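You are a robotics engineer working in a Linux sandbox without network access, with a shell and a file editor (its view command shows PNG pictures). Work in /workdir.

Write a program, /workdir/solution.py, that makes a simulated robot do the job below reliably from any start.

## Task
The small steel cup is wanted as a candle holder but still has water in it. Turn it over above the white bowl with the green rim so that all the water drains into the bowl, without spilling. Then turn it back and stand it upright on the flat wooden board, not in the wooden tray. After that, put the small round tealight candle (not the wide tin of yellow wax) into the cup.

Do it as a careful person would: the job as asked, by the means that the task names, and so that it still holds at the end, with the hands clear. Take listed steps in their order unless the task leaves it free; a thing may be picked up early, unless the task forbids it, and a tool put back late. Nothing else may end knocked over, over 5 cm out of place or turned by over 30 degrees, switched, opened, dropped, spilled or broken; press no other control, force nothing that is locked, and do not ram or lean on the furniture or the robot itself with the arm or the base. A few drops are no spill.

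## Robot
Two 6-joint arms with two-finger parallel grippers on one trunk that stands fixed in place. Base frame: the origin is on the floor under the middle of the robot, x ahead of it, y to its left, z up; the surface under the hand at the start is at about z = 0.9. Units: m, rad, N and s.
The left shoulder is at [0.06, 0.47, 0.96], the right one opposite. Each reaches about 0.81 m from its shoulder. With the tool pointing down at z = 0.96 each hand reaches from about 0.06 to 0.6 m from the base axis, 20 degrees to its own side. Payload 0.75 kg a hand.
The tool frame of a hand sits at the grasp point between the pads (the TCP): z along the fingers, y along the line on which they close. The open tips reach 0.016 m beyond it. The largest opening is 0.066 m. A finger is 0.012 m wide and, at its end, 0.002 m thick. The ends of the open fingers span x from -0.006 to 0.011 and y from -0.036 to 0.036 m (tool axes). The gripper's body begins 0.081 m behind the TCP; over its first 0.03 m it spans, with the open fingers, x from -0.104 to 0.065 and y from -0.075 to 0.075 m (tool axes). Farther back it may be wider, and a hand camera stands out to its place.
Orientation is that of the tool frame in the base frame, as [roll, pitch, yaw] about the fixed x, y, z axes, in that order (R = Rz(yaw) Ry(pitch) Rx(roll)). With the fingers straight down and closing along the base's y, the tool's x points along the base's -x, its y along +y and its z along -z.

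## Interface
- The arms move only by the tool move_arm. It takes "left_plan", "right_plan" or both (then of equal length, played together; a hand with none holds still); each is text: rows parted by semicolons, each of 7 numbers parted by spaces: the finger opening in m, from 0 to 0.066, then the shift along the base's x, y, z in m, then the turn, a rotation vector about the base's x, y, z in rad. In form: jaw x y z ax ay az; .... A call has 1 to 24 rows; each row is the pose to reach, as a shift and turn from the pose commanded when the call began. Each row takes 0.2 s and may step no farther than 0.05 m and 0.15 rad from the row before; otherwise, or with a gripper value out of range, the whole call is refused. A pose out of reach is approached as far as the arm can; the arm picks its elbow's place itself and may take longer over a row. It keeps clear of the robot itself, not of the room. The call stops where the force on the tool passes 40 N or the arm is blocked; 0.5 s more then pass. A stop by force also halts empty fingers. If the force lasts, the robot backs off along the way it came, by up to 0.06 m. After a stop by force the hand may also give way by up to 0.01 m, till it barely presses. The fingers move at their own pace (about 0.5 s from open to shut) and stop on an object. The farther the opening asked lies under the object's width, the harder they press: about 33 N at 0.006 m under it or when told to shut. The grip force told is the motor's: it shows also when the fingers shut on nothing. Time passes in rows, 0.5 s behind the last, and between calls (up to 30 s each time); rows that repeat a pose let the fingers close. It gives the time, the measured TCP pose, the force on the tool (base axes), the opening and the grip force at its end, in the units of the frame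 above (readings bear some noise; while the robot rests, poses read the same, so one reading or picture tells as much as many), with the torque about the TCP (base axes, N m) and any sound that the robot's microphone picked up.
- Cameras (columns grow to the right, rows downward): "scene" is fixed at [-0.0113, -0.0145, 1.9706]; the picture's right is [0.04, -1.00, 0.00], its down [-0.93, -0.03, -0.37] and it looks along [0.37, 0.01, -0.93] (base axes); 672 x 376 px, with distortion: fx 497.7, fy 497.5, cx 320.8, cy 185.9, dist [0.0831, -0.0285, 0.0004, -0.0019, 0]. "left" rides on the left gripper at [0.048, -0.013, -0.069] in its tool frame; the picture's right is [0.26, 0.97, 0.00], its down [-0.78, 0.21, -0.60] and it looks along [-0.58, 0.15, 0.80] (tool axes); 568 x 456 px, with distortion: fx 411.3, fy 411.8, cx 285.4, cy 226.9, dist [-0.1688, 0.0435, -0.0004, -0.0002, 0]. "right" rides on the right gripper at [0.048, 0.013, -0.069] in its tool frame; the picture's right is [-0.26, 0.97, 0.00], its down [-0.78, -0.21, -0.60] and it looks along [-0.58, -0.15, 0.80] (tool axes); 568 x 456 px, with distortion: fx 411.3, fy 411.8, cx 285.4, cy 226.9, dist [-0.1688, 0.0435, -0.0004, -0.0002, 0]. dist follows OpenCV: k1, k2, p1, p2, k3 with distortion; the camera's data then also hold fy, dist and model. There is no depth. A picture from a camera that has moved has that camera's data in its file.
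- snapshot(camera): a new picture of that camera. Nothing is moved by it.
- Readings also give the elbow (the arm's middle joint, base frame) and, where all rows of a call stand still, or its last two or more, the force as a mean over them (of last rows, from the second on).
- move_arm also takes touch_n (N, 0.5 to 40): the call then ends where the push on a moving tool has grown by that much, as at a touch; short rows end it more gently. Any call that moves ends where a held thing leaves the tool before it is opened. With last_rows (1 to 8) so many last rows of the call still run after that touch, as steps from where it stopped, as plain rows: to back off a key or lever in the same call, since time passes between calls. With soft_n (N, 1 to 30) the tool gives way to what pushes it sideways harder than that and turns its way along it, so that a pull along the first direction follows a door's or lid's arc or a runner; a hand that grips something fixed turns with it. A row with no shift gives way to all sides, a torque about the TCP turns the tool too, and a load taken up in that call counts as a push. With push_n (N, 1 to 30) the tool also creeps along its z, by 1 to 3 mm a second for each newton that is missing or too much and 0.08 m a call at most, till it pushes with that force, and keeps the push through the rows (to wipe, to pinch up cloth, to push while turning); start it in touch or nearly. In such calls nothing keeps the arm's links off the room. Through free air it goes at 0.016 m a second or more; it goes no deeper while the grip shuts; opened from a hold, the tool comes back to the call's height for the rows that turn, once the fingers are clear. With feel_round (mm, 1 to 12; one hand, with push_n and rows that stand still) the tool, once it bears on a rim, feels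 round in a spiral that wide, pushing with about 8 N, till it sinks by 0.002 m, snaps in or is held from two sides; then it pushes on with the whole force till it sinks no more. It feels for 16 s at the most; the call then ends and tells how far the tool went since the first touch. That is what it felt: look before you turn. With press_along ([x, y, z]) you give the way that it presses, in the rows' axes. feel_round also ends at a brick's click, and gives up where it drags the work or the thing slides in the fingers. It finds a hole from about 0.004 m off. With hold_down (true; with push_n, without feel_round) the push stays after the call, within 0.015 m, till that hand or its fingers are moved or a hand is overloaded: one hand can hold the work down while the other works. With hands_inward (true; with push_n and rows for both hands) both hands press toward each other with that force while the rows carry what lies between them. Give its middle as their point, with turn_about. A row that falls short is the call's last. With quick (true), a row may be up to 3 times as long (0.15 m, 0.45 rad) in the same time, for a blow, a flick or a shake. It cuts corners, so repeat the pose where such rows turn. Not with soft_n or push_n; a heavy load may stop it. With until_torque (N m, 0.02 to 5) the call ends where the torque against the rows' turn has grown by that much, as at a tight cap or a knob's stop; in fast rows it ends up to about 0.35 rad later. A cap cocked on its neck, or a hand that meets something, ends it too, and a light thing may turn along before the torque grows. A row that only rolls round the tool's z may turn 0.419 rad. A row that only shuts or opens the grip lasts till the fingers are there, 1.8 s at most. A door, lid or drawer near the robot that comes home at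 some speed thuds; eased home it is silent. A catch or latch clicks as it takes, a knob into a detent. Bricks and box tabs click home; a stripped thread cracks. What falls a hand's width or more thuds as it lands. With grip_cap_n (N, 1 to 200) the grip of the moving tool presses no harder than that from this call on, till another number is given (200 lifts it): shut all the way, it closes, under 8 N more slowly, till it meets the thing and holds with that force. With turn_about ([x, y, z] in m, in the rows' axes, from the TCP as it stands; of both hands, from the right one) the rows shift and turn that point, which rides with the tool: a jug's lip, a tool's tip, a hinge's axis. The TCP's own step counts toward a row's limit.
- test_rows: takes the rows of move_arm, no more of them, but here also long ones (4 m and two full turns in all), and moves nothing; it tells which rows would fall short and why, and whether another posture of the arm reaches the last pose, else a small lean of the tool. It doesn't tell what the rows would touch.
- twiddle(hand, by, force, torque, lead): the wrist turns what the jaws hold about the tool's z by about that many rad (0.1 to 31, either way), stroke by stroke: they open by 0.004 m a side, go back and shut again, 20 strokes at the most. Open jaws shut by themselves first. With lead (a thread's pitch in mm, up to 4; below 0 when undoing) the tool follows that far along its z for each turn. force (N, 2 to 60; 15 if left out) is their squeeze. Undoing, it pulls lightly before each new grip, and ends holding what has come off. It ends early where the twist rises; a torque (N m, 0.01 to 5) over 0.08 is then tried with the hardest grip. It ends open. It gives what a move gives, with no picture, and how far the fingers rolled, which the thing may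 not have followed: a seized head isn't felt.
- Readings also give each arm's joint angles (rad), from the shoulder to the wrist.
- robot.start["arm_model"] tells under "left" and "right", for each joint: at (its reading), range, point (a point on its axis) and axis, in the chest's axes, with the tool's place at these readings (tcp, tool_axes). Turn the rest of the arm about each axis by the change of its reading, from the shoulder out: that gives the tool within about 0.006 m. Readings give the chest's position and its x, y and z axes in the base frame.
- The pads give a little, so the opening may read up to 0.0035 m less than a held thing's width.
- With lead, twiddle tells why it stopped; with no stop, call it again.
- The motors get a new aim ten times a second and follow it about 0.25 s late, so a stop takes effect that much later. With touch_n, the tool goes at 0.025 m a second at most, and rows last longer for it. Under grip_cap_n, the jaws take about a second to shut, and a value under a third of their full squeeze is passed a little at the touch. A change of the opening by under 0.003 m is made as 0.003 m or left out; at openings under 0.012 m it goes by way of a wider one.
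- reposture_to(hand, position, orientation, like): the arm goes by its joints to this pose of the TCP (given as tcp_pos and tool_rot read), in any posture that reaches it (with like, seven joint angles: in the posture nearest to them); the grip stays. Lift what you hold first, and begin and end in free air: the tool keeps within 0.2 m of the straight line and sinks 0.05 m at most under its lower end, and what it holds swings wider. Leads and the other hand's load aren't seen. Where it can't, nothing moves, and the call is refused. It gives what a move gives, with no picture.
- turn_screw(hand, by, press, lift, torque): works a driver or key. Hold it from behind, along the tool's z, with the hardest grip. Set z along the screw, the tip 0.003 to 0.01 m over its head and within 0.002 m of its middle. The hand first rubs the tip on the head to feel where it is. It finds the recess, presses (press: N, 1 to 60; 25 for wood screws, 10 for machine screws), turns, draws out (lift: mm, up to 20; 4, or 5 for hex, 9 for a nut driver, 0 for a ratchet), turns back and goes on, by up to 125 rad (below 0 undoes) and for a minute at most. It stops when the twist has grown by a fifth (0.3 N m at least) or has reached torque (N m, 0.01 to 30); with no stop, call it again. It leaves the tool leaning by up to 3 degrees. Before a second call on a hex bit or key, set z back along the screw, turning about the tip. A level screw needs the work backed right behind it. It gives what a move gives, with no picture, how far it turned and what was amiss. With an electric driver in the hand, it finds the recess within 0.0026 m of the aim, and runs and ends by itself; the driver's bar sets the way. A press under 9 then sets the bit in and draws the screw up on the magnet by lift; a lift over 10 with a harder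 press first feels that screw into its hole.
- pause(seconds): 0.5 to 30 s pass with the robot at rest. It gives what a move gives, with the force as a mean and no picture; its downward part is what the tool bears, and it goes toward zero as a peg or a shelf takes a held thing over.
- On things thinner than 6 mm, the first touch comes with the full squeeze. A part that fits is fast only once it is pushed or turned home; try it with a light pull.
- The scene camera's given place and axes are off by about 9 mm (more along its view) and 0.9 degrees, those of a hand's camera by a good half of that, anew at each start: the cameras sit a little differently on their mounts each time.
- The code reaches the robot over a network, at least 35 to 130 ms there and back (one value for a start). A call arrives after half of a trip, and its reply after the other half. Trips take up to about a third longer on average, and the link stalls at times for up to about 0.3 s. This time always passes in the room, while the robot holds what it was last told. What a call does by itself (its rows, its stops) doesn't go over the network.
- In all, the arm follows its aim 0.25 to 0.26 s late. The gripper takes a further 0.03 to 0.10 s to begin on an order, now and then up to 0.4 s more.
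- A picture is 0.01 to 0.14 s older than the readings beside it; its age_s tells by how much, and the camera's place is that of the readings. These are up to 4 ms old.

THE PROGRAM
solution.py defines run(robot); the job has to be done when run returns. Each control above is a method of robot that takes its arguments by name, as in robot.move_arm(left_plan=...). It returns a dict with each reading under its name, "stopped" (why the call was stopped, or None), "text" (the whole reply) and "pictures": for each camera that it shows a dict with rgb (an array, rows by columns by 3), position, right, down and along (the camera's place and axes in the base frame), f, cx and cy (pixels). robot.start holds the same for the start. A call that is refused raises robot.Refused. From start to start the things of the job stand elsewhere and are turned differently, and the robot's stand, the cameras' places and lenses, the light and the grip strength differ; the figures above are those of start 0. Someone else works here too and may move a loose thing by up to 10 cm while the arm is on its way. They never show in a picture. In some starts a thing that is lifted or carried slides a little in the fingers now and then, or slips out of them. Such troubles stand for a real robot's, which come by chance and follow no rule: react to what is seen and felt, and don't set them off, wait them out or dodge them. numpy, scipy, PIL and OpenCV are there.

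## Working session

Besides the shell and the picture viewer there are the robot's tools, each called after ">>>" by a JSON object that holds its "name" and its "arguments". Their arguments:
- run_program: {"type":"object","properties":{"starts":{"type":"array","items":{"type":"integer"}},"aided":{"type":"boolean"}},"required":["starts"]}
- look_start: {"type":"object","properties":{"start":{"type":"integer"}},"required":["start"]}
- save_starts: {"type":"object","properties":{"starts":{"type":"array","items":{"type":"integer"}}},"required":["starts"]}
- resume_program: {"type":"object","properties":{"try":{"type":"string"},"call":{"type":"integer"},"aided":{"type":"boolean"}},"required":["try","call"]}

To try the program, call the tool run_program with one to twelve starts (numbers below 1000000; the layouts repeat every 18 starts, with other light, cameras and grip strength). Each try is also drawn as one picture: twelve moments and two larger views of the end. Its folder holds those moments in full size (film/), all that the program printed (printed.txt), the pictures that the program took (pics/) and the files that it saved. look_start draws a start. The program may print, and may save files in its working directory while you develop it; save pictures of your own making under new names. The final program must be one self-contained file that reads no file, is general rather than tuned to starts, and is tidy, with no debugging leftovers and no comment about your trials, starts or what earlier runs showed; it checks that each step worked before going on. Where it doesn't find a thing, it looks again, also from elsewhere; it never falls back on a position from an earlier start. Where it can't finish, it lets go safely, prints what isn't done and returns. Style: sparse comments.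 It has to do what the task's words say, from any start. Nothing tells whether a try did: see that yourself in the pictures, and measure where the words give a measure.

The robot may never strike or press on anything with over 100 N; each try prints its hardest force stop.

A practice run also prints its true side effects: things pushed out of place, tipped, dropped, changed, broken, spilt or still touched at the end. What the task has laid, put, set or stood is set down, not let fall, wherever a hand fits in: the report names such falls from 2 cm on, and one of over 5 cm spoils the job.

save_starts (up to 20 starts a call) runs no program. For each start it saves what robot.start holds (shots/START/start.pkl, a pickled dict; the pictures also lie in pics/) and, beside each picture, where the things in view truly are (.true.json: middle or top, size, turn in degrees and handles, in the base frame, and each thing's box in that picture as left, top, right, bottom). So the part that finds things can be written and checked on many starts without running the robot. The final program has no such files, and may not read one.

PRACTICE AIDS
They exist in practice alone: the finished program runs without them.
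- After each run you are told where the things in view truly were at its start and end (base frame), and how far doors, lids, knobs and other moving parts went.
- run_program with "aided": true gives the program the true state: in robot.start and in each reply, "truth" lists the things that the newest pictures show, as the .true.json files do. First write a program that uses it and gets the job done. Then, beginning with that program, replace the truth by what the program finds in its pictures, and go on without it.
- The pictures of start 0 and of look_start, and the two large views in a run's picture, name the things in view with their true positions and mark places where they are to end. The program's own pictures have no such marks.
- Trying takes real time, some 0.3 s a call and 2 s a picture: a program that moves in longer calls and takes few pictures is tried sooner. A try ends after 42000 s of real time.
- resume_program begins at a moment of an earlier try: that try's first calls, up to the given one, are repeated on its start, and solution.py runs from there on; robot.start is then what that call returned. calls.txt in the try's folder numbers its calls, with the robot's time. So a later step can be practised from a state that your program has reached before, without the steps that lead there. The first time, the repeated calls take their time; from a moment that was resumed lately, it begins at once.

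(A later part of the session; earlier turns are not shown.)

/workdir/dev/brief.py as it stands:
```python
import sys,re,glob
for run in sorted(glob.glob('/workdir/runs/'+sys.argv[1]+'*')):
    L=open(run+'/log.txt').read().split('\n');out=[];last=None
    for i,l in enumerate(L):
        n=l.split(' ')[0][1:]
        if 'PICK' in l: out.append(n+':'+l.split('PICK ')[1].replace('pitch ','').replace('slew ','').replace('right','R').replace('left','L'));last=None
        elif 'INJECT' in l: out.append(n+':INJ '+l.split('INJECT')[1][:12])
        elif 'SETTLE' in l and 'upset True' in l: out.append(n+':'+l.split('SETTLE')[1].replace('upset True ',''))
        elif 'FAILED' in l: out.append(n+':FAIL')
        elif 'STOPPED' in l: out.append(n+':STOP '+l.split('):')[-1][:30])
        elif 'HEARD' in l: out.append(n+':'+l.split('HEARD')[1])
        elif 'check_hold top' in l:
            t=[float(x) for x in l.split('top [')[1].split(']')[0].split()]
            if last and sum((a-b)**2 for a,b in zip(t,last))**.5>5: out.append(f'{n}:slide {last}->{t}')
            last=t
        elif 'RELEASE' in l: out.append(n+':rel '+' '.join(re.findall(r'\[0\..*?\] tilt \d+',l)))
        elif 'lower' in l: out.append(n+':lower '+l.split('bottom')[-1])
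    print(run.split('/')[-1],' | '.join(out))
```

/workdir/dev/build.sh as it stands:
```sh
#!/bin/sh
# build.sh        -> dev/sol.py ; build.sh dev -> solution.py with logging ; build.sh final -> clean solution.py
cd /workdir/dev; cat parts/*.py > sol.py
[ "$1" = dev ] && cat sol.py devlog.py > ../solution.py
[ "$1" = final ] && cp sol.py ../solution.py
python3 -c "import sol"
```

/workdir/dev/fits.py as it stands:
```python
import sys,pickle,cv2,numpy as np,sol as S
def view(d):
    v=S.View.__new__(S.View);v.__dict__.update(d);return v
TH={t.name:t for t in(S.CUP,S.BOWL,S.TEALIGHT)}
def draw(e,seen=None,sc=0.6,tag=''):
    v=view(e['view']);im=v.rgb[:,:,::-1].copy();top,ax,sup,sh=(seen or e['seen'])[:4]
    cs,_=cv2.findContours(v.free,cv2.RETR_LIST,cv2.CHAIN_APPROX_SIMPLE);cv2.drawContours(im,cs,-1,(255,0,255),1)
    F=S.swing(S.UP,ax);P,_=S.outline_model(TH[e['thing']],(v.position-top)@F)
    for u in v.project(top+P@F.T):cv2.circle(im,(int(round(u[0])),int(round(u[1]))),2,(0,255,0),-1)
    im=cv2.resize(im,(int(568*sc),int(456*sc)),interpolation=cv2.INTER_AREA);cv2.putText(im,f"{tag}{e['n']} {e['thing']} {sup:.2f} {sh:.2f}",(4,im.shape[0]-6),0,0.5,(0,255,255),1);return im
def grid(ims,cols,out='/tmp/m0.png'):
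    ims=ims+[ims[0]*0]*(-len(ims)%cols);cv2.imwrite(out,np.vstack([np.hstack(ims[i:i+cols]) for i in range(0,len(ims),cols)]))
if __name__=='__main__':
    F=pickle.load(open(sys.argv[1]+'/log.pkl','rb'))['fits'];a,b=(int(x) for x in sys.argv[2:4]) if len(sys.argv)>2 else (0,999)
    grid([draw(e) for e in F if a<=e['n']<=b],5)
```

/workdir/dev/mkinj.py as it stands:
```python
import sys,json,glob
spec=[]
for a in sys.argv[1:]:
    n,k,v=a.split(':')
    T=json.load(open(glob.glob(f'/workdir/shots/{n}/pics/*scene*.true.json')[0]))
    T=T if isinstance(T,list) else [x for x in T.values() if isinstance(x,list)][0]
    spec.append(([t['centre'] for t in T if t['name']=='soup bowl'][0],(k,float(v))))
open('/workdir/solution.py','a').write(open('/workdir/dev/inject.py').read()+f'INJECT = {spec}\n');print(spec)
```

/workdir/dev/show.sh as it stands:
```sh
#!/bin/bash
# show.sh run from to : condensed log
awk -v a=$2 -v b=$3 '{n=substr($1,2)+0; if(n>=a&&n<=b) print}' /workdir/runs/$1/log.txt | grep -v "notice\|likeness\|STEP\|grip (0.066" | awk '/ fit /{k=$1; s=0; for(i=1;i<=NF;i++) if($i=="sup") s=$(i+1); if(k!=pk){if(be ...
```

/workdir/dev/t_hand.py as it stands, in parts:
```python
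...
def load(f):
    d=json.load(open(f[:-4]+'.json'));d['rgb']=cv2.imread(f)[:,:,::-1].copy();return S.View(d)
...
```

```bash
cd /workdir/dev && ./build.sh dev && python3 mkinj.py 16:back:60 5:back:45 7:pour:100 9:back:80 10:carry:0.2 13:pour:70
```

```text
[([0.54, 0.114, 0.928], ('back', 60.0)), ([0.513, 0.085, 0.928], ('back', 45.0)), ([0.435, 0.057, 0.928], ('pour', 100.0)), ([0.474, 0.135, 0.928], ('back', 80.0)), ([0.522, 0.097, 0.928], ('carry', 0.2)), ([0.567, 0.175, 0.928], ('pour', 70.0))]
```

>>> {"name": "run_program", "arguments": {"starts": [16,5,7,9,10,13], "aided": true}}

```text
start 16: the program crashed; ended at 71 s after 41 calls; force stops 0; side effects: dredger tipped; dredger was dropped, not set down; steel cup was let fall 7 cm into its place; picture: runs/030_start16/film.png
truly, at the start (base frame, m): steel cup middle [0.406, 0.021, 0.925], turned 14.0 degrees; soup bowl middle [0.54, 0.114, 0.928], turned 10.0 degrees; dry cheese board middle [0.4, -0.231, 0.91], turned 82.0 degrees; tealight middle [0.242, -0.095, 0.91], turned -104.0 degrees; comfrey packet middle [0.48, 0.47, 0.909], turned 86.0 degrees; felt waxing pad middle [0.36, 0.288, 0.925], turned 97.0 degrees; bottle capper lever middle [0.703, -0.17, 1.244], turned to -0.0 degrees (shut 0.0, open 53.0); soap press lever middle [0.701, 0.35, 1.113], turned to -0.0 degrees (shut 0.0, open 53.0)
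truly, at the end (base frame, m): steel cup middle [0.538, 0.109, 0.933], turned -15.0 degrees; soup bowl middle [0.54, 0.114, 0.928], turned 9.0 degrees; dry cheese board middle [0.4, -0.231, 0.91], turned 82.0 degrees; tealight middle [0.242, -0.095, 0.91], turned -104.0 degrees; felt waxing pad middle [0.36, 0.288, 0.925], turned 97.0 degrees; rough soap blank middle [0.71, 0.17, 0.915], turned 85.0 degrees; market tray middle [0.4, -0.582, 0.93], turned 90.0 degrees; rough soap blank middle [0.78, 0.17, 0.915], turned 97.0 degrees; soap press lever middle [0.701, 0.35, 1.113], turned to -0.0 degrees (shut 0.0, open 53.0); jar wiping rag middle [0.803, 0.017, 0.901], its own corners [[0.723, 0.118, 0.901], [0.702, -0.058, 0.901], [0.878, -0.08, 0.901], [0.899, 0.096, 0.901]], 100% lying open; comfrey packet middle [0.48, 0.47, 0.909], turned 86.0 degrees; rough soap blank middle [0.85, 0.17, 0.915], turned 89.0 degrees; bottle capper lever middle [0.703, -0.17, 1.244], turned to -0.0 degrees (shut 0.0, open 53.0); cider bottle middle [0.66, -0.34, 0.988], turned 92.0 degrees
truly, parts that move: bottle capper lever turns from 0 (shut) to 53 (open) degrees: -0 at the start, -0 to -0 on the way, -0 at the end; soap press lever turns from 0 (shut) to 53 (open) degrees: -0 at the start, -0 to -0 on the way, -0 at the end
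injected drop
Traceback (most recent call last):
  File "solution.py", line 1676, in run
    _run(_Proxy(robot))
    ~~~~^^^^^^^^^^^^^^^
  File "solution.py", line 1593, in run
    if attempt(robot, step):
       ~~~~~~~^^^^^^^^^^^^^
  File "solution.py", line 1670, in attempt
    _log("STEP", getattr(action, "__name__", "")); r = _att(robot, action)
                                                       ~~~~^^^^^^^^^^^^^^^
  File "solution.py", line 1581, in attempt
    action()
    ~~~~~~^^
  File "solution.py", line 1480, in empty_cup
    self.survey(BOWL, CUP)
    ~~~~~~~~~~~^^^^^^^^^^^
  File "solution.py", line 1228, in survey
    missing = [thing for thing in missing if not self.inspect(view, thing)]
                                                 ~~~~~~~~~~~~^^^^^^^^^^^^^
  File "solution.py", line 1634, in new
    r = old(self, *a, **k)
  File "solution.py", line 1193, in inspect
    return any(self.look_down(thing, place) for place in places[:6])
  File "solution.py", line 1193, in <genexpr>
    return any(self.look_down(thing, place) for place in places[:6])
               ~~~~~~~~~~~~~~^^^^^^^^^^^^^^
  File "solution.py", line 1202, in look_down
    first = fit_loose(arm.view(), thing, place)
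  File "solution.py", line 491, in fit_loose
    seen = fit_round(view, thing, guess, 0.03, axis, lean, height=0.012)
TypeError: fit_round() takes from 4 to 5 positional arguments but 6 were given

start 5: the program crashed; ended at 69 s after 44 calls; force stops 0; side effects: dredger was dropped, not set down; steel cup was let fall 7 cm into its place; picture: runs/030_start5/film.png
truly, at the start (base frame, m): steel cup middle [0.386, 0.261, 0.925], turned -24.0 degrees; soup bowl middle [0.513, 0.085, 0.928], turned -168.0 degrees; dry cheese board middle [0.355, -0.11, 0.91], turned 1.0 degrees; tealight middle [0.255, 0.056, 0.91], turned 135.0 degrees; market tray middle [0.337, -0.55, 0.93], turned 90.0 degrees; felt waxing pad middle [0.297, 0.32, 0.925], turned 97.0 degrees; cider bottle middle [0.66, -0.34, 0.988], turned 92.0 degrees; comfrey packet middle [0.48, 0.47, 0.909], turned 86.0 degrees
truly, at the end (base frame, m): steel cup middle [0.513, 0.08, 0.929], turned -50.0 degrees; soup bowl middle [0.513, 0.085, 0.928], turned -168.0 degrees; dry cheese board middle [0.355, -0.11, 0.91], turned 1.0 degrees; tealight middle [0.255, 0.056, 0.91], turned 135.0 degrees; market tray middle [0.337, -0.55, 0.93], turned 90.0 degrees; rough soap blank middle [0.71, 0.17, 0.915], turned 85.0 degrees; felt waxing pad middle [0.297, 0.32, 0.925], turned 97.0 degrees; rough soap blank middle [0.78, 0.17, 0.915], turned 97.0 degrees; soap press lever middle [0.701, 0.35, 1.113], turned to -0.0 degrees (shut 0.0, open 53.0); comfrey packet middle [0.48, 0.47, 0.909], turned 86.0 degrees; jar wiping rag middle [0.803, 0.017, 0.901], its own corners [[0.723, 0.118, 0.901], [0.702, -0.057, 0.901], [0.878, -0.08, 0.901], [0.899, 0.096, 0.901]], 100%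 lying open; rough soap blank middle [0.85, 0.17, 0.915], turned 89.0 degrees; cider bottle middle [0.66, -0.34, 0.988], turned 92.0 degrees; bottle capper lever middle [0.703, -0.17, 1.244], turned to -0.0 degrees (shut 0.0, open 53.0)
truly, parts that move: soap press lever turns from 0 (shut) to 53 (open) degrees: -0 at the start, -0 to -0 on the way, -0 at the end; bottle capper lever turns from 0 (shut) to 53 (open) degrees: -0 at the start, -0 to -0 on the way, -0 at the end
injected drop
Traceback (most recent call last):
  File "solution.py", line 1676, in run
    _run(_Proxy(robot))
    ~~~~^^^^^^^^^^^^^^^
  File "solution.py", line 1593, in run
    if attempt(robot, step):
       ~~~~~~~^^^^^^^^^^^^^
  File "solution.py", line 1670, in attempt
    _log("STEP", getattr(action, "__name__", "")); r = _att(robot, action)
                                                       ~~~~^^^^^^^^^^^^^^^
  File "solution.py", line 1581, in attempt
    action()
    ~~~~~~^^
  File "solution.py", line 1480, in empty_cup
    self.survey(BOWL, CUP)
    ~~~~~~~~~~~^^^^^^^^^^^
  File "solution.py", line 1228, in survey
    missing = [thing for thing in missing if not self.inspect(view, thing)]
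                                                 ~~~~~~~~~~~~^^^^^^^^^^^^^
  File "solution.py", line 1634, in new
    r = old(self, *a, **k)
  File "solution.py", line 1193, in inspect
    return any(self.look_down(thing, place) for place in places[:6])
  File "solution.py", line 1193, in <genexpr>
    return any(self.look_down(thing, place) for place in places[:6])
               ~~~~~~~~~~~~~~^^^^^^^^^^^^^^
  File "solution.py", line 1202, in look_down
    first = fit_loose(arm.view(), thing, place)
  File "solution.py", line 491, in fit_loose
    seen = fit_round(view, thing, guess, 0.03, axis, lean, height=0.012)
TypeError: fit_round() takes from 4 to 5 positional arguments but 6 were given

start 7: the program crashed; ended at 236 s after 147 calls; force stops 0; side effects: dredger tipped; dredger was dropped, not set down; something was spilt; steel cup was let fall 8 cm into its place; picture: runs/030_start7/film.png
truly, at the start (base frame, m): steel cup middle [0.323, 0.199, 0.925], turned -174.0 degrees; soup bowl middle [0.435, 0.057, 0.928], turned 127.0 degrees; dry cheese board middle [0.388, -0.193, 0.91], turned -77.0 degrees; tealight middle [0.292, 0.085, 0.91], turned 173.0 degrees; market tray middle [0.4, -0.521, 0.93], turned 90.0 degrees; felt waxing pad middle [0.36, 0.349, 0.925], turned 97.0 degrees
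truly, at the end (base frame, m): steel cup middle [0.435, 0.055, 0.93], turned 173.0 degrees; soup bowl middle [0.435, 0.057, 0.928], turned 127.0 degrees; dry cheese board middle [0.388, -0.193, 0.91], turned -77.0 degrees; tealight middle [0.28, 0.161, 0.91], turned 176.0 degrees; market tray middle [0.4, -0.521, 0.93], turned 90.0 degrees; rough soap blank middle [0.71, 0.27, 0.915], turned 85.0 degrees; bottle capper lever middle [0.703, -0.07, 1.244], turned to -0.0 degrees (shut 0.0, open 53.0); jar wiping rag middle [0.803, 0.117, 0.901], its own corners [[0.723, 0.218, 0.901], [0.702, 0.043, 0.901], [0.878, 0.02, 0.901], [0.899, 0.196, 0.901]], 100% lying open; cider bottle middle [0.66, -0.24, 0.988], turned 92.0 degrees; rough soap blank middle [0.78, 0.27, 0.915], turned 97.0 degrees
truly, parts that move: soap press lever turns from 0 (shut) to 53 (open) degrees: -0 at the start, -0 to -0 on the way, -0 at the end; bottle capper lever turns from 0 (shut) to 53 (open) degrees: -0 at the start, -0 to -0 on the way, -0 at the end
the cup can't be turned over as it is held
the cup can't be turned over as it is held
the cup can't be turned over as it is held
the cup is not in the fingers
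Traceback (most recent call last):
  File "solution.py", line 1676, in run
    _run(_Proxy(robot))
    ~~~~^^^^^^^^^^^^^^^
  File "solution.py", line 1593, in run
    if attempt(robot, step):
       ~~~~~~~^^^^^^^^^^^^^
  File "solution.py", line 1670, in attempt
    _log("STEP", getattr(action, "__name__", "")); r = _att(robot, action)
                                                       ~~~~^^^^^^^^^^^^^^^
  File "solution.py", line 1581, in attempt
    action()
    ~~~~~~^^
  File "solution.py", line 1480, in empty_cup
    self.survey(BOWL, CUP)
    ~~~~~~~~~~~^^^^^^^^^^^
  File "solution.py", line 1228, in survey
    missing = [thing for thing in missing if not self.inspect(view, thing)]
                                                 ~~~~~~~~~~~~^^^^^^^^^^^^^
  File "solution.py", line 1634, in new
    r = old(self, *a, **k)
  File "solution.py", line 1193, in inspect
    return any(self.look_down(thing, place) for place in places[:6])
  File "solution.py", line 1193, in <genexpr>
    return any(self.look_down(thing, place) for place in places[:6])
               ~~~~~~~~~~~~~~^^^^^^^^^^^^^^
  File "solution.py", line 1202, in look_down
    first = fit_loose(arm.view(), thing, place)
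  File "solution.py", line 491, in fit_loose
    seen = fit_round(view, thing, guess, 0.03, axis, lean, height=0.012)
TypeError: fit_round() takes from 4 to 5 positional arguments but 6 were given

start 9: the program crashed; ended at 74 s after 44 calls; force stops 0; side effects: dredger tipped; dredger was dropped, not set down; steel cup was let fall 6 cm into its place; picture: runs/030_start9/film.png
truly, at the start (base frame, m): steel cup middle [0.308, 0.178, 0.925], turned 100.0 degrees; soup bowl middle [0.474, 0.135, 0.928], turned 49.0 degrees; dry cheese board middle [0.347, -0.119, 0.91], turned 151.0 degrees; tealight middle [0.316, 0.105, 0.91], turned 28.0 degrees; market tray middle [0.353, -0.45, 0.93], turned 90.0 degrees; felt waxing pad middle [0.313, 0.42, 0.925], turned 97.0 degrees; open board wax tin middle [0.543, -0.68, 0.912], turned -90.0 degrees; soap press lever middle [0.701, 0.45, 1.113], turned to -0.0 degrees (shut 0.0, open 53.0); comfrey packet middle [0.48, 0.57, 0.909], turned 86.0 degrees; ink pad middle [0.633, -0.63, 0.906], turned 90.0 degrees
truly, at the end (base frame, m): steel cup middle [0.478, 0.138, 0.93], turned 45.0 degrees; soup bowl middle [0.474, 0.135, 0.928], turned 49.0 degrees; dry cheese board middle [0.347, -0.119, 0.91], turned 151.0 degrees; tealight middle [0.316, 0.105, 0.91], turned 28.0 degrees; market tray middle [0.353, -0.45, 0.93], turned 90.0 degrees; rough soap blank middle [0.71, 0.27, 0.915], turned 85.0 degrees; felt waxing pad middle [0.313, 0.42, 0.925], turned 97.0 degrees; rough soap blank middle [0.78, 0.27, 0.915], turned 97.0 degrees; jar wiping rag middle [0.803, 0.117, 0.901], its own corners [[0.723, 0.218, 0.901], [0.702, 0.043, 0.901], [0.878, 0.02, 0.901], [0.899, 0.196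, 0.901]], 100% lying open; soap press lever middle [0.701, 0.45, 1.113], turned to -0.0 degrees (shut 0.0, open 53.0); bottle capper lever middle [0.703, -0.07, 1.244], turned to -0.0 degrees (shut 0.0, open 53.0); open board wax tin middle [0.543, -0.68, 0.912], turned -90.0 degrees; rough soap blank middle [0.85, 0.27, 0.915], turned 89.0 degrees; comfrey packet middle [0.48, 0.57, 0.909], turned 86.0 degrees; ink pad middle [0.633, -0.63, 0.906], turned 90.0 degrees; cider bottle middle [0.66, -0.24, 0.988], turned 92.0 degrees
truly, parts that move: soap press lever turns from 0 (shut) to 53 (open) degrees: -0 at the start, -0 to -0 on the way, -0 at the end; bottle capper lever turns from 0 (shut) to 53 (open) degrees: -0 at the start, -0 to -0 on the way, -0 at the end
injected drop
Traceback (most recent call last):
  File "solution.py", line 1676, in run
    _run(_Proxy(robot))
    ~~~~^^^^^^^^^^^^^^^
  File "solution.py", line 1593, in run
    if attempt(robot, step):
       ~~~~~~~^^^^^^^^^^^^^
  File "solution.py", line 1670, in attempt
    _log("STEP", getattr(action, "__name__", "")); r = _att(robot, action)
                                                       ~~~~^^^^^^^^^^^^^^^
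  File "solution.py", line 1581, in attempt
    action()
    ~~~~~~^^
  File "solution.py", line 1480, in empty_cup
    self.survey(BOWL, CUP)
    ~~~~~~~~~~~^^^^^^^^^^^
  File "solution.py", line 1228, in survey
    missing = [thing for thing in missing if not self.inspect(view, thing)]
                                                 ~~~~~~~~~~~~^^^^^^^^^^^^^
  File "solution.py", line 1634, in new
    r = old(self, *a, **k)
  File "solution.py", line 1193, in inspect
    return any(self.look_down(thing, place) for place in places[:6])
  File "solution.py", line 1193, in <genexpr>
    return any(self.look_down(thing, place) for place in places[:6])
               ~~~~~~~~~~~~~~^^^^^^^^^^^^^^
  File "solution.py", line 1202, in look_down
    first = fit_loose(arm.view(), thing, place)
  File "solution.py", line 491, in fit_loose
    seen = fit_round(view, thing, guess, 0.03, axis, lean, height=0.012)
TypeError: fit_round() takes from 4 to 5 positional arguments but 6 were given

start 10: the program crashed; ended at 81 s after 48 calls; force stops 0; side effects: dredger tipped; dredger was dropped, not set down; picture: runs/030_start10/film.png
truly, at the start (base frame, m): steel cup middle [0.298, 0.196, 0.925], turned -49.0 degrees; soup bowl middle [0.522, 0.097, 0.928], turned -114.0 degrees; dry cheese board middle [0.388, -0.161, 0.91], turned 2.0 degrees; tealight middle [0.394, 0.035, 0.91], turned -132.0 degrees; market tray middle [0.338, -0.5, 0.93], turned 90.0 degrees; felt waxing pad middle [0.298, 0.37, 0.925], turned 97.0 degrees; open board wax tin middle [0.528, -0.73, 0.912], turned -90.0 degrees
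truly, at the end (base frame, m): steel cup middle [0.571, -0.115, 0.937], turned 135.0 degrees; soup bowl middle [0.522, 0.097, 0.928], turned -114.0 degrees; dry cheese board middle [0.388, -0.161, 0.91], turned 2.0 degrees; felt waxing pad middle [0.298, 0.37, 0.925], turned 97.0 degrees; comfrey packet middle [0.48, 0.52, 0.909], turned 86.0 degrees; cider bottle middle [0.66, -0.29, 0.988], turned 92.0 degrees; bottle capper lever middle [0.703, -0.12, 1.244], turned to -0.0 degrees (shut 0.0, open 53.0); soap press lever middle [0.701, 0.4, 1.113], turned to -0.0 degrees (shut 0.0, open 53.0); market tray middle [0.338, -0.5, 0.93], turned 90.0 degrees
truly, parts that move: soap press lever turns from 0 (shut) to 53 (open) degrees: -0 at the start, -0 to -0 on the way, -0 at the end; bottle capper lever turns from 0 (shut) to 53 (open) degrees: -0 at the start, -0 to -0 on the way, -0 at the end
injected drop
Traceback (most recent call last):
  File "solution.py", line 1676, in run
    _run(_Proxy(robot))
    ~~~~^^^^^^^^^^^^^^^
  File "solution.py", line 1593, in run
    if attempt(robot, step):
       ~~~~~~~^^^^^^^^^^^^^
  File "solution.py", line 1670, in attempt
    _log("STEP", getattr(action, "__name__", "")); r = _att(robot, action)
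                                                       ~~~~^^^^^^^^^^^^^^^
  File "solution.py", line 1581, in attempt
    action()
    ~~~~~~^^
  File "solution.py", line 1504, in stand_cup
    if self.cup_stands():
       ~~~~~~~~~~~~~~~^^
  File "solution.py", line 1260, in cup_stands
    self.survey(Board, CUP)
    ~~~~~~~~~~~^^^^^^^^^^^^
  File "solution.py", line 1228, in survey
    missing = [thing for thing in missing if not self.inspect(view, thing)]
                                                 ~~~~~~~~~~~~^^^^^^^^^^^^^
  File "solution.py", line 1634, in new
    r = old(self, *a, **k)
  File "solution.py", line 1193, in inspect
    return any(self.look_down(thing, place) for place in places[:6])
  File "solution.py", line 1193, in <genexpr>
    return any(self.look_down(thing, place) for place in places[:6])
               ~~~~~~~~~~~~~~^^^^^^^^^^^^^^
  File "solution.py", line 1202, in look_down
    first = fit_loose(arm.view(), thing, place)
  File "solution.py", line 491, in fit_loose
    seen = fit_round(view, thing, guess, 0.03, axis, lean, height=0.012)
TypeError: fit_round() takes from 4 to 5 positional arguments but 6 were given

start 13: the program crashed; ended at 61 s after 39 calls; force stops 0; side effects: dredger tipped; dredger was dropped, not set down; steel cup was let fall 6 cm into its place; picture: runs/030_start13/film.png
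truly, at the start (base frame, m): steel cup middle [0.343, 0.225, 0.925], turned 28.0 degrees; soup bowl middle [0.567, 0.175, 0.928], turned -46.0 degrees; dry cheese board middle [0.401, -0.212, 0.91], turned 164.0 degrees; tealight middle [0.305, -0.049, 0.91], turned -3.0 degrees; market tray middle [0.4, -0.53, 0.93], turned 90.0 degrees; felt waxing pad middle [0.36, 0.34, 0.925], turned 97.0 degrees
truly, at the end (base frame, m): steel cup middle [0.567, 0.174, 0.93], turned -36.0 degrees; soup bowl middle [0.567, 0.175, 0.928], turned -46.0 degrees; dry cheese board middle [0.401, -0.212, 0.91], turned 164.0 degrees; tealight middle [0.305, -0.049, 0.91], turned -3.0 degrees; rough soap blank middle [0.71, 0.27, 0.915], turned 85.0 degrees; felt waxing pad middle [0.36, 0.34, 0.925], turned 97.0 degrees; market tray middle [0.4, -0.53, 0.93], turned 90.0 degrees; rough soap blank middle [0.78, 0.27, 0.915], turned 97.0 degrees; soap press lever middle [0.701, 0.45, 1.113], turned to -0.0 degrees (shut 0.0, open 53.0); jar wiping rag middle [0.803, 0.117, 0.901], its own corners [[0.723, 0.218, 0.901], [0.702, 0.043, 0.901], [0.878, 0.02, 0.901], [0.899, 0.196, 0.901]], 100% lying open; rough soap blank middle [0.85, 0.27, 0.915], turned 89.0 degrees; comfrey packet middle [0.48, 0.57, 0.909], turned 86.0 degrees; bottle capper lever middle [0.703, -0.07, 1.244], turned to -0.0 degrees (shut 0.0, open 53.0)
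truly, parts that move: soap press lever turns from 0 (shut) to 53 (open) degrees: -0 at the start, -0 to -0 on the way, -0 at the end; bottle capper lever turns from 0 (shut) to 53 (open) degrees: -0 at the start, -0 to -0 on the way, -0 at the end
the cup is not in the fingers
Traceback (most recent call last):
  File "solution.py", line 1676, in run
    _run(_Proxy(robot))
    ~~~~^^^^^^^^^^^^^^^
  File "solution.py", line 1593, in run
    if attempt(robot, step):
       ~~~~~~~^^^^^^^^^^^^^
  File "solution.py", line 1670, in attempt
    _log("STEP", getattr(action, "__name__", "")); r = _att(robot, action)
                                                       ~~~~^^^^^^^^^^^^^^^
  File "solution.py", line 1581, in attempt
    action()
    ~~~~~~^^
  File "solution.py", line 1480, in empty_cup
    self.survey(BOWL, CUP)
    ~~~~~~~~~~~^^^^^^^^^^^
  File "solution.py", line 1228, in survey
    missing = [thing for thing in missing if not self.inspect(view, thing)]
                                                 ~~~~~~~~~~~~^^^^^^^^^^^^^
  File "solution.py", line 1634, in new
    r = old(self, *a, **k)
  File "solution.py", line 1193, in inspect
    return any(self.look_down(thing, place) for place in places[:6])
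  File "solution.py", line 1193, in <genexpr>
    return any(self.look_down(thing, place) for place in places[:6])
               ~~~~~~~~~~~~~~^^^^^^^^^^^^^^
  File "solution.py", line 1202, in look_down
    first = fit_loose(arm.view(), thing, place)
  File "solution.py", line 491, in fit_loose
    seen = fit_round(view, thing, guess, 0.03, axis, lean, height=0.012)
TypeError: fit_round() takes from 4 to 5 positional arguments but 6 were given
```

```bash
cd /workdir/dev && sed -i 's/axis, lean, height=0.012)/axis, lean=lean, height=0.012)/' parts/d_fit.py && grep -n "lean=lean" parts/d_fit.py; ./show.sh 030_start7 8 150 | cut -c1-150 | grep -v "move [lr] to" | head -90
```

```text
207:        seen = fit_round(view, thing, guess, 0.03, axis, lean=lean, height=0.012)
[9 15s] fit cup [319. 195. 953.] off [ 5.2 -10.6 2.6] axis [1.9 1.3] sup 0.84 shown 1.00 true [0.323, 0.199, 0.925] tilt 0
[13 19s] fit cup [320. 195. 952.] off [ 0.9 0. -0.6] axis [1.7 1.1] sup 0.87 shown 0.87 true [0.323, 0.199, 0.925] tilt 0
[15 21s] fit cup [321. 196. 951.] off [ 0.6 0.4 -1.1] axis [0. 1.1] sup 0.88 shown 1.00 true [0.323, 0.199, 0.925] tilt 0
[15 21s] register [ 6.7 -10.2 0. ]
[19 27s] grip (0, 200) w 49.9 at [323.4 196. 935.9]
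[21 28s] fit cup [322. 197. 976.] off [1.1 0.8 1.7] axis [-0.4 0.9] sup 0.90 shown 0.64 true [0.325, 0.201, 0.95] tilt 0
[21 28s] check_hold top [-10.3 -0.3 -13.1] pitch 45 w 49.9 secure True
[23 35s] fit cup [ 314. 31. 1026.] off [ 2.1 -1.4 -11.2] axis [-27.7 19.9] sup 0.83 shown 0.79 true [0.33, 0.026, 1.006] tilt 37
[23 35s] check_hold top [12.3 -0.3 -2.5] pitch 82 w 53.0 secure False
[24 35s] fit bowl [428. 51. 954.] off [-4.7 -4.9 -0.6] axis [ 0.3 -1.2] sup 0.95 shown 0.29 true [0.435, 0.057, 0.928] tilt 0
[24 35s] register [ 2.4 -16.8 0. ]
[24 35s] FAILED
[28 47s] fit cup [ 304. 5. 1053.] off [ 4.8 -2.9 -7.5] axis [-6.8 5.8] sup 0.86 shown 0.83 true [0.302, 0.01, 1.036] tilt 2
[28 47s] check_hold top [8.1 1.4 5.7] pitch 90 w 53.0 secure False
[31 52s] fit cup [305. -6. 965.] off [ 0.5 -0.4 -1.6] axis [-1.8 -1.8] sup 0.85 shown 0.83 true [0.3, 0.0, 0.951] tilt 8
[31 52s] check_hold top [7.4 1.5 7.3] pitch 90 w 53.0 secure False
[39 60s] lower True z 937.5 bottom 880.3
[43 65s] fit cup [298. -0. 943.] off [-4.4 2.9 12.6] axis [-3.4 2.4] sup 0.86 shown 1.00 true [0.297, 0.004, 0.925] tilt 0
[43 65s] settle SETTLE cup [298. -0. 943.] az 144 tilt 4 sup 0.86 upset False true [0.297, 0.004, 0.925] tilt 0
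[45 71s] PICK right cup pitch 45 slew 30
[48 77s] fit cup [296. 7. 938.] off [-2.3 6.9 -4.8] axis [-1.2 3.8] sup 0.82 shown 0.84 true [0.297, 0.004, 0.925] tilt 0
[50 80s] fit cup [294. 9. 940.] off [-2.5 2.5 2.4] axis [-1. 3.1] sup 0.84 shown 0.89 true [0.297, 0.004, 0.925] tilt 0
[52 82s] fit cup [292. 10. 941.] off [-1.8 0.4 0.7] axis [-0.6 1.3] sup 0.83 shown 1.00 true [0.297, 0.004, 0.925] tilt 0
[52 82s] register [-4.2 -7. 0. ]
[56 88s] grip (0, 200) w 49.9 at [291.5 10.3 925. ]
[58 90s] fit cup [293. 9. 964.] off [1.2 0.1 2.5] axis [1.3 1.5] sup 0.82 shown 0.64 true [0.297, 0.003, 0.947] tilt 2
[58 90s] check_hold top [-12.1 -1.8 -14.3] pitch 45 w 49.9 secure True
[60 95s] fit cup [ 308. 36. 1033.] off [ 0.3 3. -13.4] axis [-19.6 -24.2] sup 0.81 shown 0.61 true [0.324, 0.034, 1.009] tilt 34
[60 95s] check_hold top [13.2 -0.1 -3.1] pitch 77 w 52.8 secure False
[61 95s] fit bowl [422. 69. 964.] off [-1.4 9. 9.3] axis [-2.7 -0.1] sup 0.95 shown 0.29 true [0.435, 0.057, 0.928] tilt 0
[61 95s] register [-9.2 1.9 0. ]
[61 95s] FAILED
[65 107s] fit cup [299. 9. 986.] off [ 0.6 -0.5 0.2] axis [-4. -1.1] sup 0.94 shown 0.64 true [0.3, -0.001, 0.963] tilt 2
[65 107s] check_hold top [13.3 -0.8 -3.3] pitch 77 w 52.8 secure False
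[67 109s] fit cup [299. 12. 964.] off [ 2.1 -0.2 -2.7] axis [-3.5 -5.7] sup 0.84 shown 0.73 true [0.298, 0.003, 0.944] tilt 3
[67 109s] check_hold top [13.1 -2.8 -0.6] pitch 84 w 52.8 secure False
[70 113s] lower True z 964.9 bottom 913.8
[74 118s] fit cup [290. 0. 942.] off [ -5.4 -13.9 -22.2] axis [2.3 2.4] sup 0.85 shown 0.57 true [0.281, -0.013, 0.925] tilt 0
[74 118s] settle SETTLE cup [290. 0. 942.] az 46 tilt 3 sup 0.85 upset False true [0.281, -0.013, 0.925] tilt 0
[74 118s] PICK right cup pitch 45 slew 30
[76 122s] fit cup [280. -10. 939.] off [-10. -9.8 -3. ] axis [-0.6 3.2] sup 0.90 shown 0.70 true [0.281, -0.013, 0.925] tilt 0
[78 124s] fit cup [278. -10. 940.] off [-1.6 -0.3 1.8] axis [-1.5 3.8] sup 0.76 shown 0.84 true [0.281, -0.013, 0.925] tilt 0
[80 127s] fit cup [276. -8. 941.] off [-1.8 2.1 0.4] axis [-0.4 1.3] sup 0.82 shown 1.00 true [0.281, -0.013, 0.925] tilt 0
[80 127s] register [-22.6 -6.1 0. ]
[85 133s] grip (0, 200) w 50.2 at [274.4 -8.5 924.5]
[87 135s] fit cup [277. -11. 968.] off [ 0.8 -2.9 2.3] axis [-1.3 0.7] sup 0.83 shown 0.65 true [0.282, -0.017, 0.951] tilt 1
[87 135s] check_hold top [-10.6 -2.8 -15.6] pitch 45 w 50.2 secure True
[89 141s] fit cup [ 289. 30. 1031.] off [ 0.7 2.3 -14.3] axis [-17.4 -30.2] sup 0.82 shown 0.66 true [0.304, 0.029, 1.009] tilt 36
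[89 141s] check_hold top [16.1 -2.1 -3. ] pitch 82 w 52.5 secure False
[90 141s] fit bowl [419. 69. 965.] off [14. 8.7 10.4] axis [-3. 0.3] sup 0.95 shown 0.24 true [0.435, 0.057, 0.928] tilt 0
[90 141s] register [-12.8 3. 0. ]
[90 141s] FAILED
[94 154s] fit cup [ 355. -130. 1057.] off [-0.7 2.4 -0.5] axis [-3.4 0.4] sup 0.86 shown 0.73 true [0.353, -0.139, 1.035] tilt 3
[94 154s] check_hold top [14.8 0.1 -2.3] pitch 82 w 52.5 secure False
[97 156s] fit cup [ 360. -134. 982.] off [ 2.1 -0.3 -3.2] axis [-3.3 -4.9] sup 0.89 shown 0.75 true [0.356, -0.142, 0.964] tilt 3
[97 156s] check_hold top [14.2 -1.7 1. ] pitch 88 w 52.5 secure False
[102 162s] lower True z 965.1 bottom 911.9
[106 167s] fit cup [ 360. -137. 970.] off [ -3.4 -10.6 7.9] axis [-3.4 1.8] sup 0.91 shown 1.00 true [0.355, -0.142, 0.945] tilt 0
[106 167s] settle SETTLE cup [ 360. -137. 970.] az 153 tilt 4 sup 0.91 upset False true [0.355, -0.142, 0.945] tilt 0
[107 171s] PICK left cup pitch 45 slew 15
[110 177s] fit cup [ 352. -144. 971.] off [-8.1 -7.1 0.5] axis [0.9 0.5] sup 0.89 shown 1.00 true [0.355, -0.142, 0.945] tilt 0
[114 181s] fit cup [ 351. -144. 970.] off [-0.1 0.1 -0.9] axis [ 1.5 -0.5] sup 0.86 shown 0.89 true [0.355, -0.142, 0.945] tilt 0
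[116 184s] fit cup [ 353. -144. 969.] off [ 1.1 -0.2 -1.1] axis [1. 0.2] sup 0.89 shown 1.00 true [0.355, -0.142, 0.945] tilt 0
[116 184s] register [-19.8 -4.1 0. ]
[125 193s] grip (0, 200) w 49.9 at [ 352.8 -141.9 948.6]
[127 195s] fit cup [ 353. -140. 988.] off [0.4 2. 3.1] axis [ 2.4 -0. ] sup 0.84 shown 0.59 true [0.357, -0.139, 0.963] tilt 2
[127 195s] check_hold top [-16.1 -0.1 -16.4] pitch 45 w 49.9 secure True
[130 202s] fit cup [ 300. 93. 1069.] off [ 1.2 1.6 -0.4] axis [2.3 2.9] sup 0.93 shown 0.61 true [0.301, 0.092, 1.042] tilt 2
[130 202s] check_hold top [-15.2 1.7 -16.8] pitch 45 w 49.9 secure True
[131 202s] fit bowl [430. 55. 955.] off [22.9 -7.6 -0.4] axis [0.2 1.2] sup 0.96 shown 0.43 true [0.435, 0.057, 0.928] tilt 0
[131 202s] register [ 3.3 -9.9 0. ]
[134 207s] fit cup [ 402. 89. 1026.] off [ 0. -2. 0.2] axis [2.7 0.3] sup 0.90 shown 0.61 true [0.403, 0.09, 1.001] tilt 2
[134 207s] check_hold top [-16.6 0.7 -15.6] pitch 45 w 49.9 secure True
[135 207s] fit bowl [433. 56. 954.] off [ 2.7 -1.2 -0.8] axis [ 0.8 -0.2] sup 0.95 shown 0.58 true [0.435, 0.057, 0.928] tilt 0
[135 207s] register [ 6.6 -11.3 0. ]
[137 214s] INJECT pour 100.0 [0.4 0.1 1. ] 106.74104284447996
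[139 222s] FAILED
[140 223s] lose LOST
[147 236s] END
```

```bash
cd /workdir/dev && grep -n "^\[\(20\|22\|57\|59\|86\|88\|126\|128\|129\) " ../runs/030_start7/log.txt | cut -c1-170; sed -n '20,24p' ../runs/030_start7/calls.txt | cut -c1-700; python3 brief.py 025_start7; python3 brief.py 02[5-9] | tr '|' '\n' | grep "start\|slide" | cut -c1-120; python3 - <<'E'
import cv2,numpy as np,glob
ims=[cv2.resize(cv2.imread(glob.glob(f'/workdir/runs/030_start7/pics/{n:03d}_*t.png')[0]),(426,342)) for n in (21,23,58,60,87,89,127,130)]
cv2.imwrite('/tmp/m0.png',np.vstack([np.hstack(ims[:4]),np.hstack(ims[4:])]))
E
```

```text
27:[20 28s] move l to [323. 196. 961.] err [ 0.1  0.8 -1. ] rot 0.4 w 49.9
30:[22 35s] move l to [ 324.   29. 1040.] err [-0.8 -3.2 -6.7] rot 0.8 w 53.0
68:[57 90s] move r to [292.  10. 950.] err [-0.2 -0.3 -4.7] rot 0.7 w 49.9
71:[59 95s] move r to [ 313.   45. 1040.] err [2.3 1.  0.4] rot 1.0 w 52.8
109:[86 135s] move r to [274.  -8. 950.] err [-0.4 -0.5 -0.3] rot 0.4 w 50.2
112:[88 141s] move r to [ 294.   42. 1040.] err [ 0.7 -0.1  0.4] rot 0.8 w 52.5
152:[126 195s] move l to [ 353. -142.  974.] err [ 0.1  2.4 -8.4] rot 1.3 w 49.9
155:[129 202s] move l to [ 299.   93. 1040.] err [-0.1 -1.8  6.1] rot 0.9 w 49.9
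20 28.4 s move_arm
21 28.5 s snapshot
22 34.6 s move_arm
23 34.6 s snapshot
24 38.4 s snapshot
025_start7 7:L cup 45 30 | 53:lower  917.1 | 62:R tealight 72 -15 | 67:FAIL | 73:L tealight 72 0 | 98:lower  899.2 | 99:rel [0.38, -0.144, 0.945] tilt 0 [0.311, -0.02, 0.91] tilt 0 | 105:R tealight 90 0 | 119:slide [4.6, -1.8, 5.1]->[4.5, -1.0, 10.3] | 130:rel [0.38, -0.144, 0.945] tilt 0 [0.38, -0.144, 0.967] tilt 6
025_start0 6:L cup 50 -45 
025_start1 7:L cup 45 30 
025_start10 7:L cup 45 30 
 23:slide [-12.4, -0.3, -14.1]->[-15.4, -0.5, -19.3] 
 32:slide [-15.7, -1.9, -18.1]->[-18.5, 3.0, -18.0] 
 36:slide [-18.5, 3.0, -18.0]->[-15.9, -0.3, -22.5] 
025_start3 7:L cup 45 -60 
 35:slide [-12.4, -0.4, -14.2]->[-13.9, 0.0, -20.7] 
025_start7 7:L cup 45 30 
 119:slide [4.6, -1.8, 5.1]->[4.5, -1.0, 10.3] 
025_start9 7:L cup 50 -30 
 33:slide [-11.3, 0.5, -11.8]->[-9.7, 0.2, -17.2] 
026_start12 7:L cup 50 30 
 35:slide [-13.6, 0.7, -17.5]->[-16.2, -0.1, -22.6] 
026_start13 7:L cup 45 45 
026_start14 7:L cup 45 45 
026_start15 7:L cup 45 30 
026_start16 7:L cup 55 0 
 30:slide [-7.2, 0.2, -15.0]->[-12.3, 1.4, -23.0] 
026_start17 7:L cup 68 45 
027_start12 7:L cup 50 30 
 28:slide [-10.2, 0.6, -12.7]->[-12.7, 0.9, -18.4] 
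 34:slide [-12.7, 0.9, -18.4]->[-15.0, 1.7, -23.1] 
027_start18 6:R cup 45 -30 
027_start19 7:L cup 45 30 
027_start20 8:L cup 68 30 
027_start21 7:L cup 45 -60 
 41:slide [-12.7, -0.7, -11.7]->[-15.1, -2.4, -17.0] 
027_start22 6:L cup 45 30 
027_start23 7:L cup 60 -60 
027_start24 6:L cup 68 30 
 20:slide [-3.1, -0.3, -17.3]->[-0.3, 0.3, -11.0] 
 74:slide [-5.5, -1.4, -8.7]->[-5.5, 2.0, -14.0] 
 78:slide [-5.5, 2.0, -14.0]->[-5.9, -1.2, -8.8] 
027_start25 7:L cup 45 30 
 32:slide [-13.9, -0.7, -10.5]->[-20.9, 0.2, -20.4] 
 83:slide [3.2, -1.9, 6.9]->[2.8, -1.6, 14.8] 
027_start26 7:L cup 45 30 
 22:slide [-9.7, -1.2, -12.7]->[-13.3, 1.0, -7.5] 
 25:slide [-13.3, 1.0, -7.5]->[-12.5, 0.9, -12.7] 
027_start27 7:L cup 50 -30 
027_start28 7:L cup 45 30 
028_start1 7:L cup 45 30 
028_start10 7:L cup 45 30 
028_start3 7:L cup 45 -60 
028_start7 7:L cup 45 30 
 182:slide [-3.3, -0.4, -16.3]->[-0.4, 0.4, -11.5] 
 219:slide [2.0, -0.8, 8.0]->[3.4, -0.9, 12.8] 
029_start13 7:L cup 45 45 
029_start14 7:L cup 45 45 
029_start16 7:L cup 55 0 
 25:slide [-7.7, -0.6, -16.0]->[-10.5, 0.1, -21.6] 
 31:slide [-10.5, 0.1, -21.6]->[-12.9, 0.7, -27.2] 
029_start17 7:L cup 60 60 
029_start2 8:R cup 45 -15 
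 154:slide [-20.8, -0.5, -7.0]->[-29.8, 0.5, -9.6] 
 209:slide [-21.2, 1.3, -17.2]->[-29.4, 1.2, -13.8] 
029_start3 7:L cup 45 -60 
 120:slide [-8.5, -0.2, -17.0]->[14.0, -0.0, -16.7] 
029_start5 7:L cup 68 0 
029_start9 7:L cup 50 -30 
 68:slide [-23.7, 1.5, -6.3]->[-28.5, -0.0, -8.0] 
 100:slide [-8.4, -0.3, -16.8]->[-11.1, 0.9, -22.4] Traceback (most recent call last):
  File "<stdin>", line 2, in <module>
IndexError: list index out of range
```

View /tmp/m0.png

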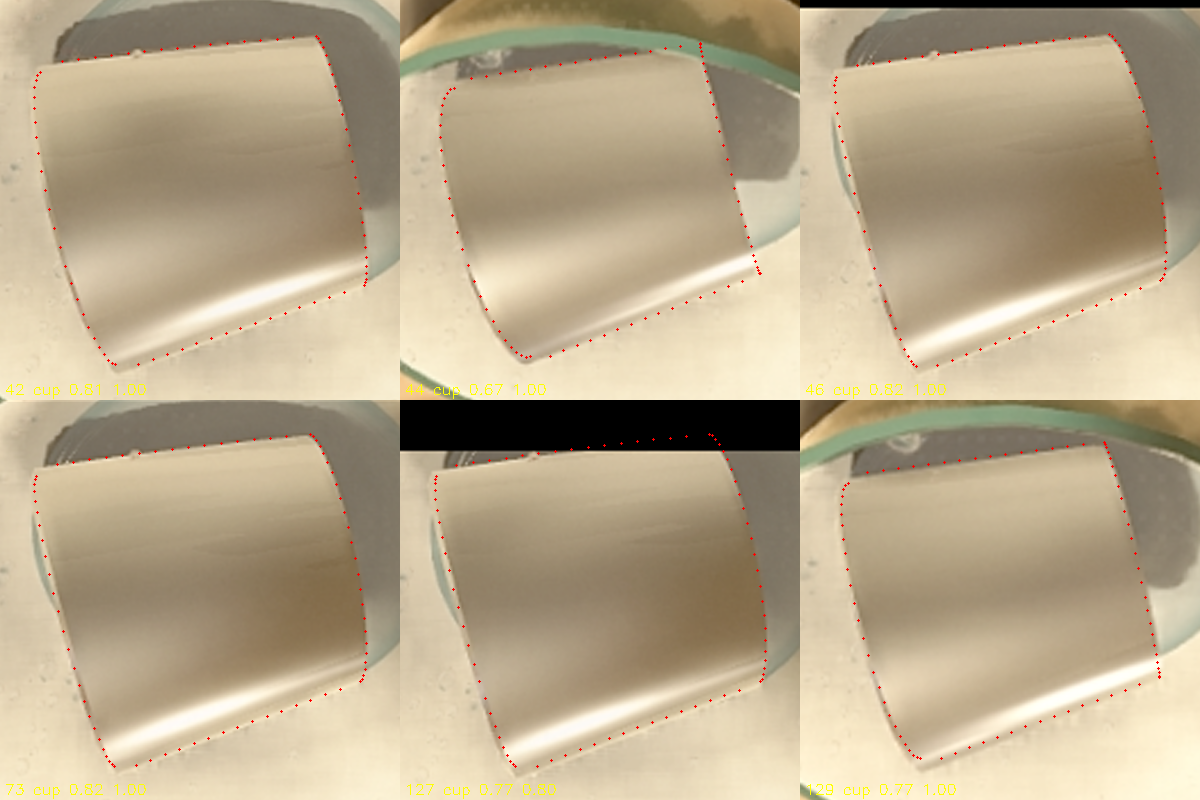

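```bash
cd /workdir/dev && ls ../runs/030_start7/pics | head -30 | tr '\n' ' '; cat > t_tmp.py <<'E'
from fits import *
F=pickle.load(open('../runs/030_start7/log.pkl','rb'))['fits']
grid([draw(max([e for e in F if e['n']==n],key=lambda e:e['seen'][2]),sc=0.75) for n in (21,23,58,60,87,89,127,130)],4)
E
python3 t_tmp.py
```

```text
000_left.json 000_left.png 000_right.json 000_right.png 000_scene.json 000_scene.png 002_left.json 002_left.png 003_right.json 003_right.png 004_scene.json 004_scene.png 005_scene.json 005_scene.png 006_scene.json 006_scene.png 007_scene.json 007_scene.png 010_left.json 010_left.png 014_left.json 014_left.png 017_left.json 017_left.png 024_left.json 024_left.png 027_left.json 027_left.png 028_left.json 028_left.png 
```

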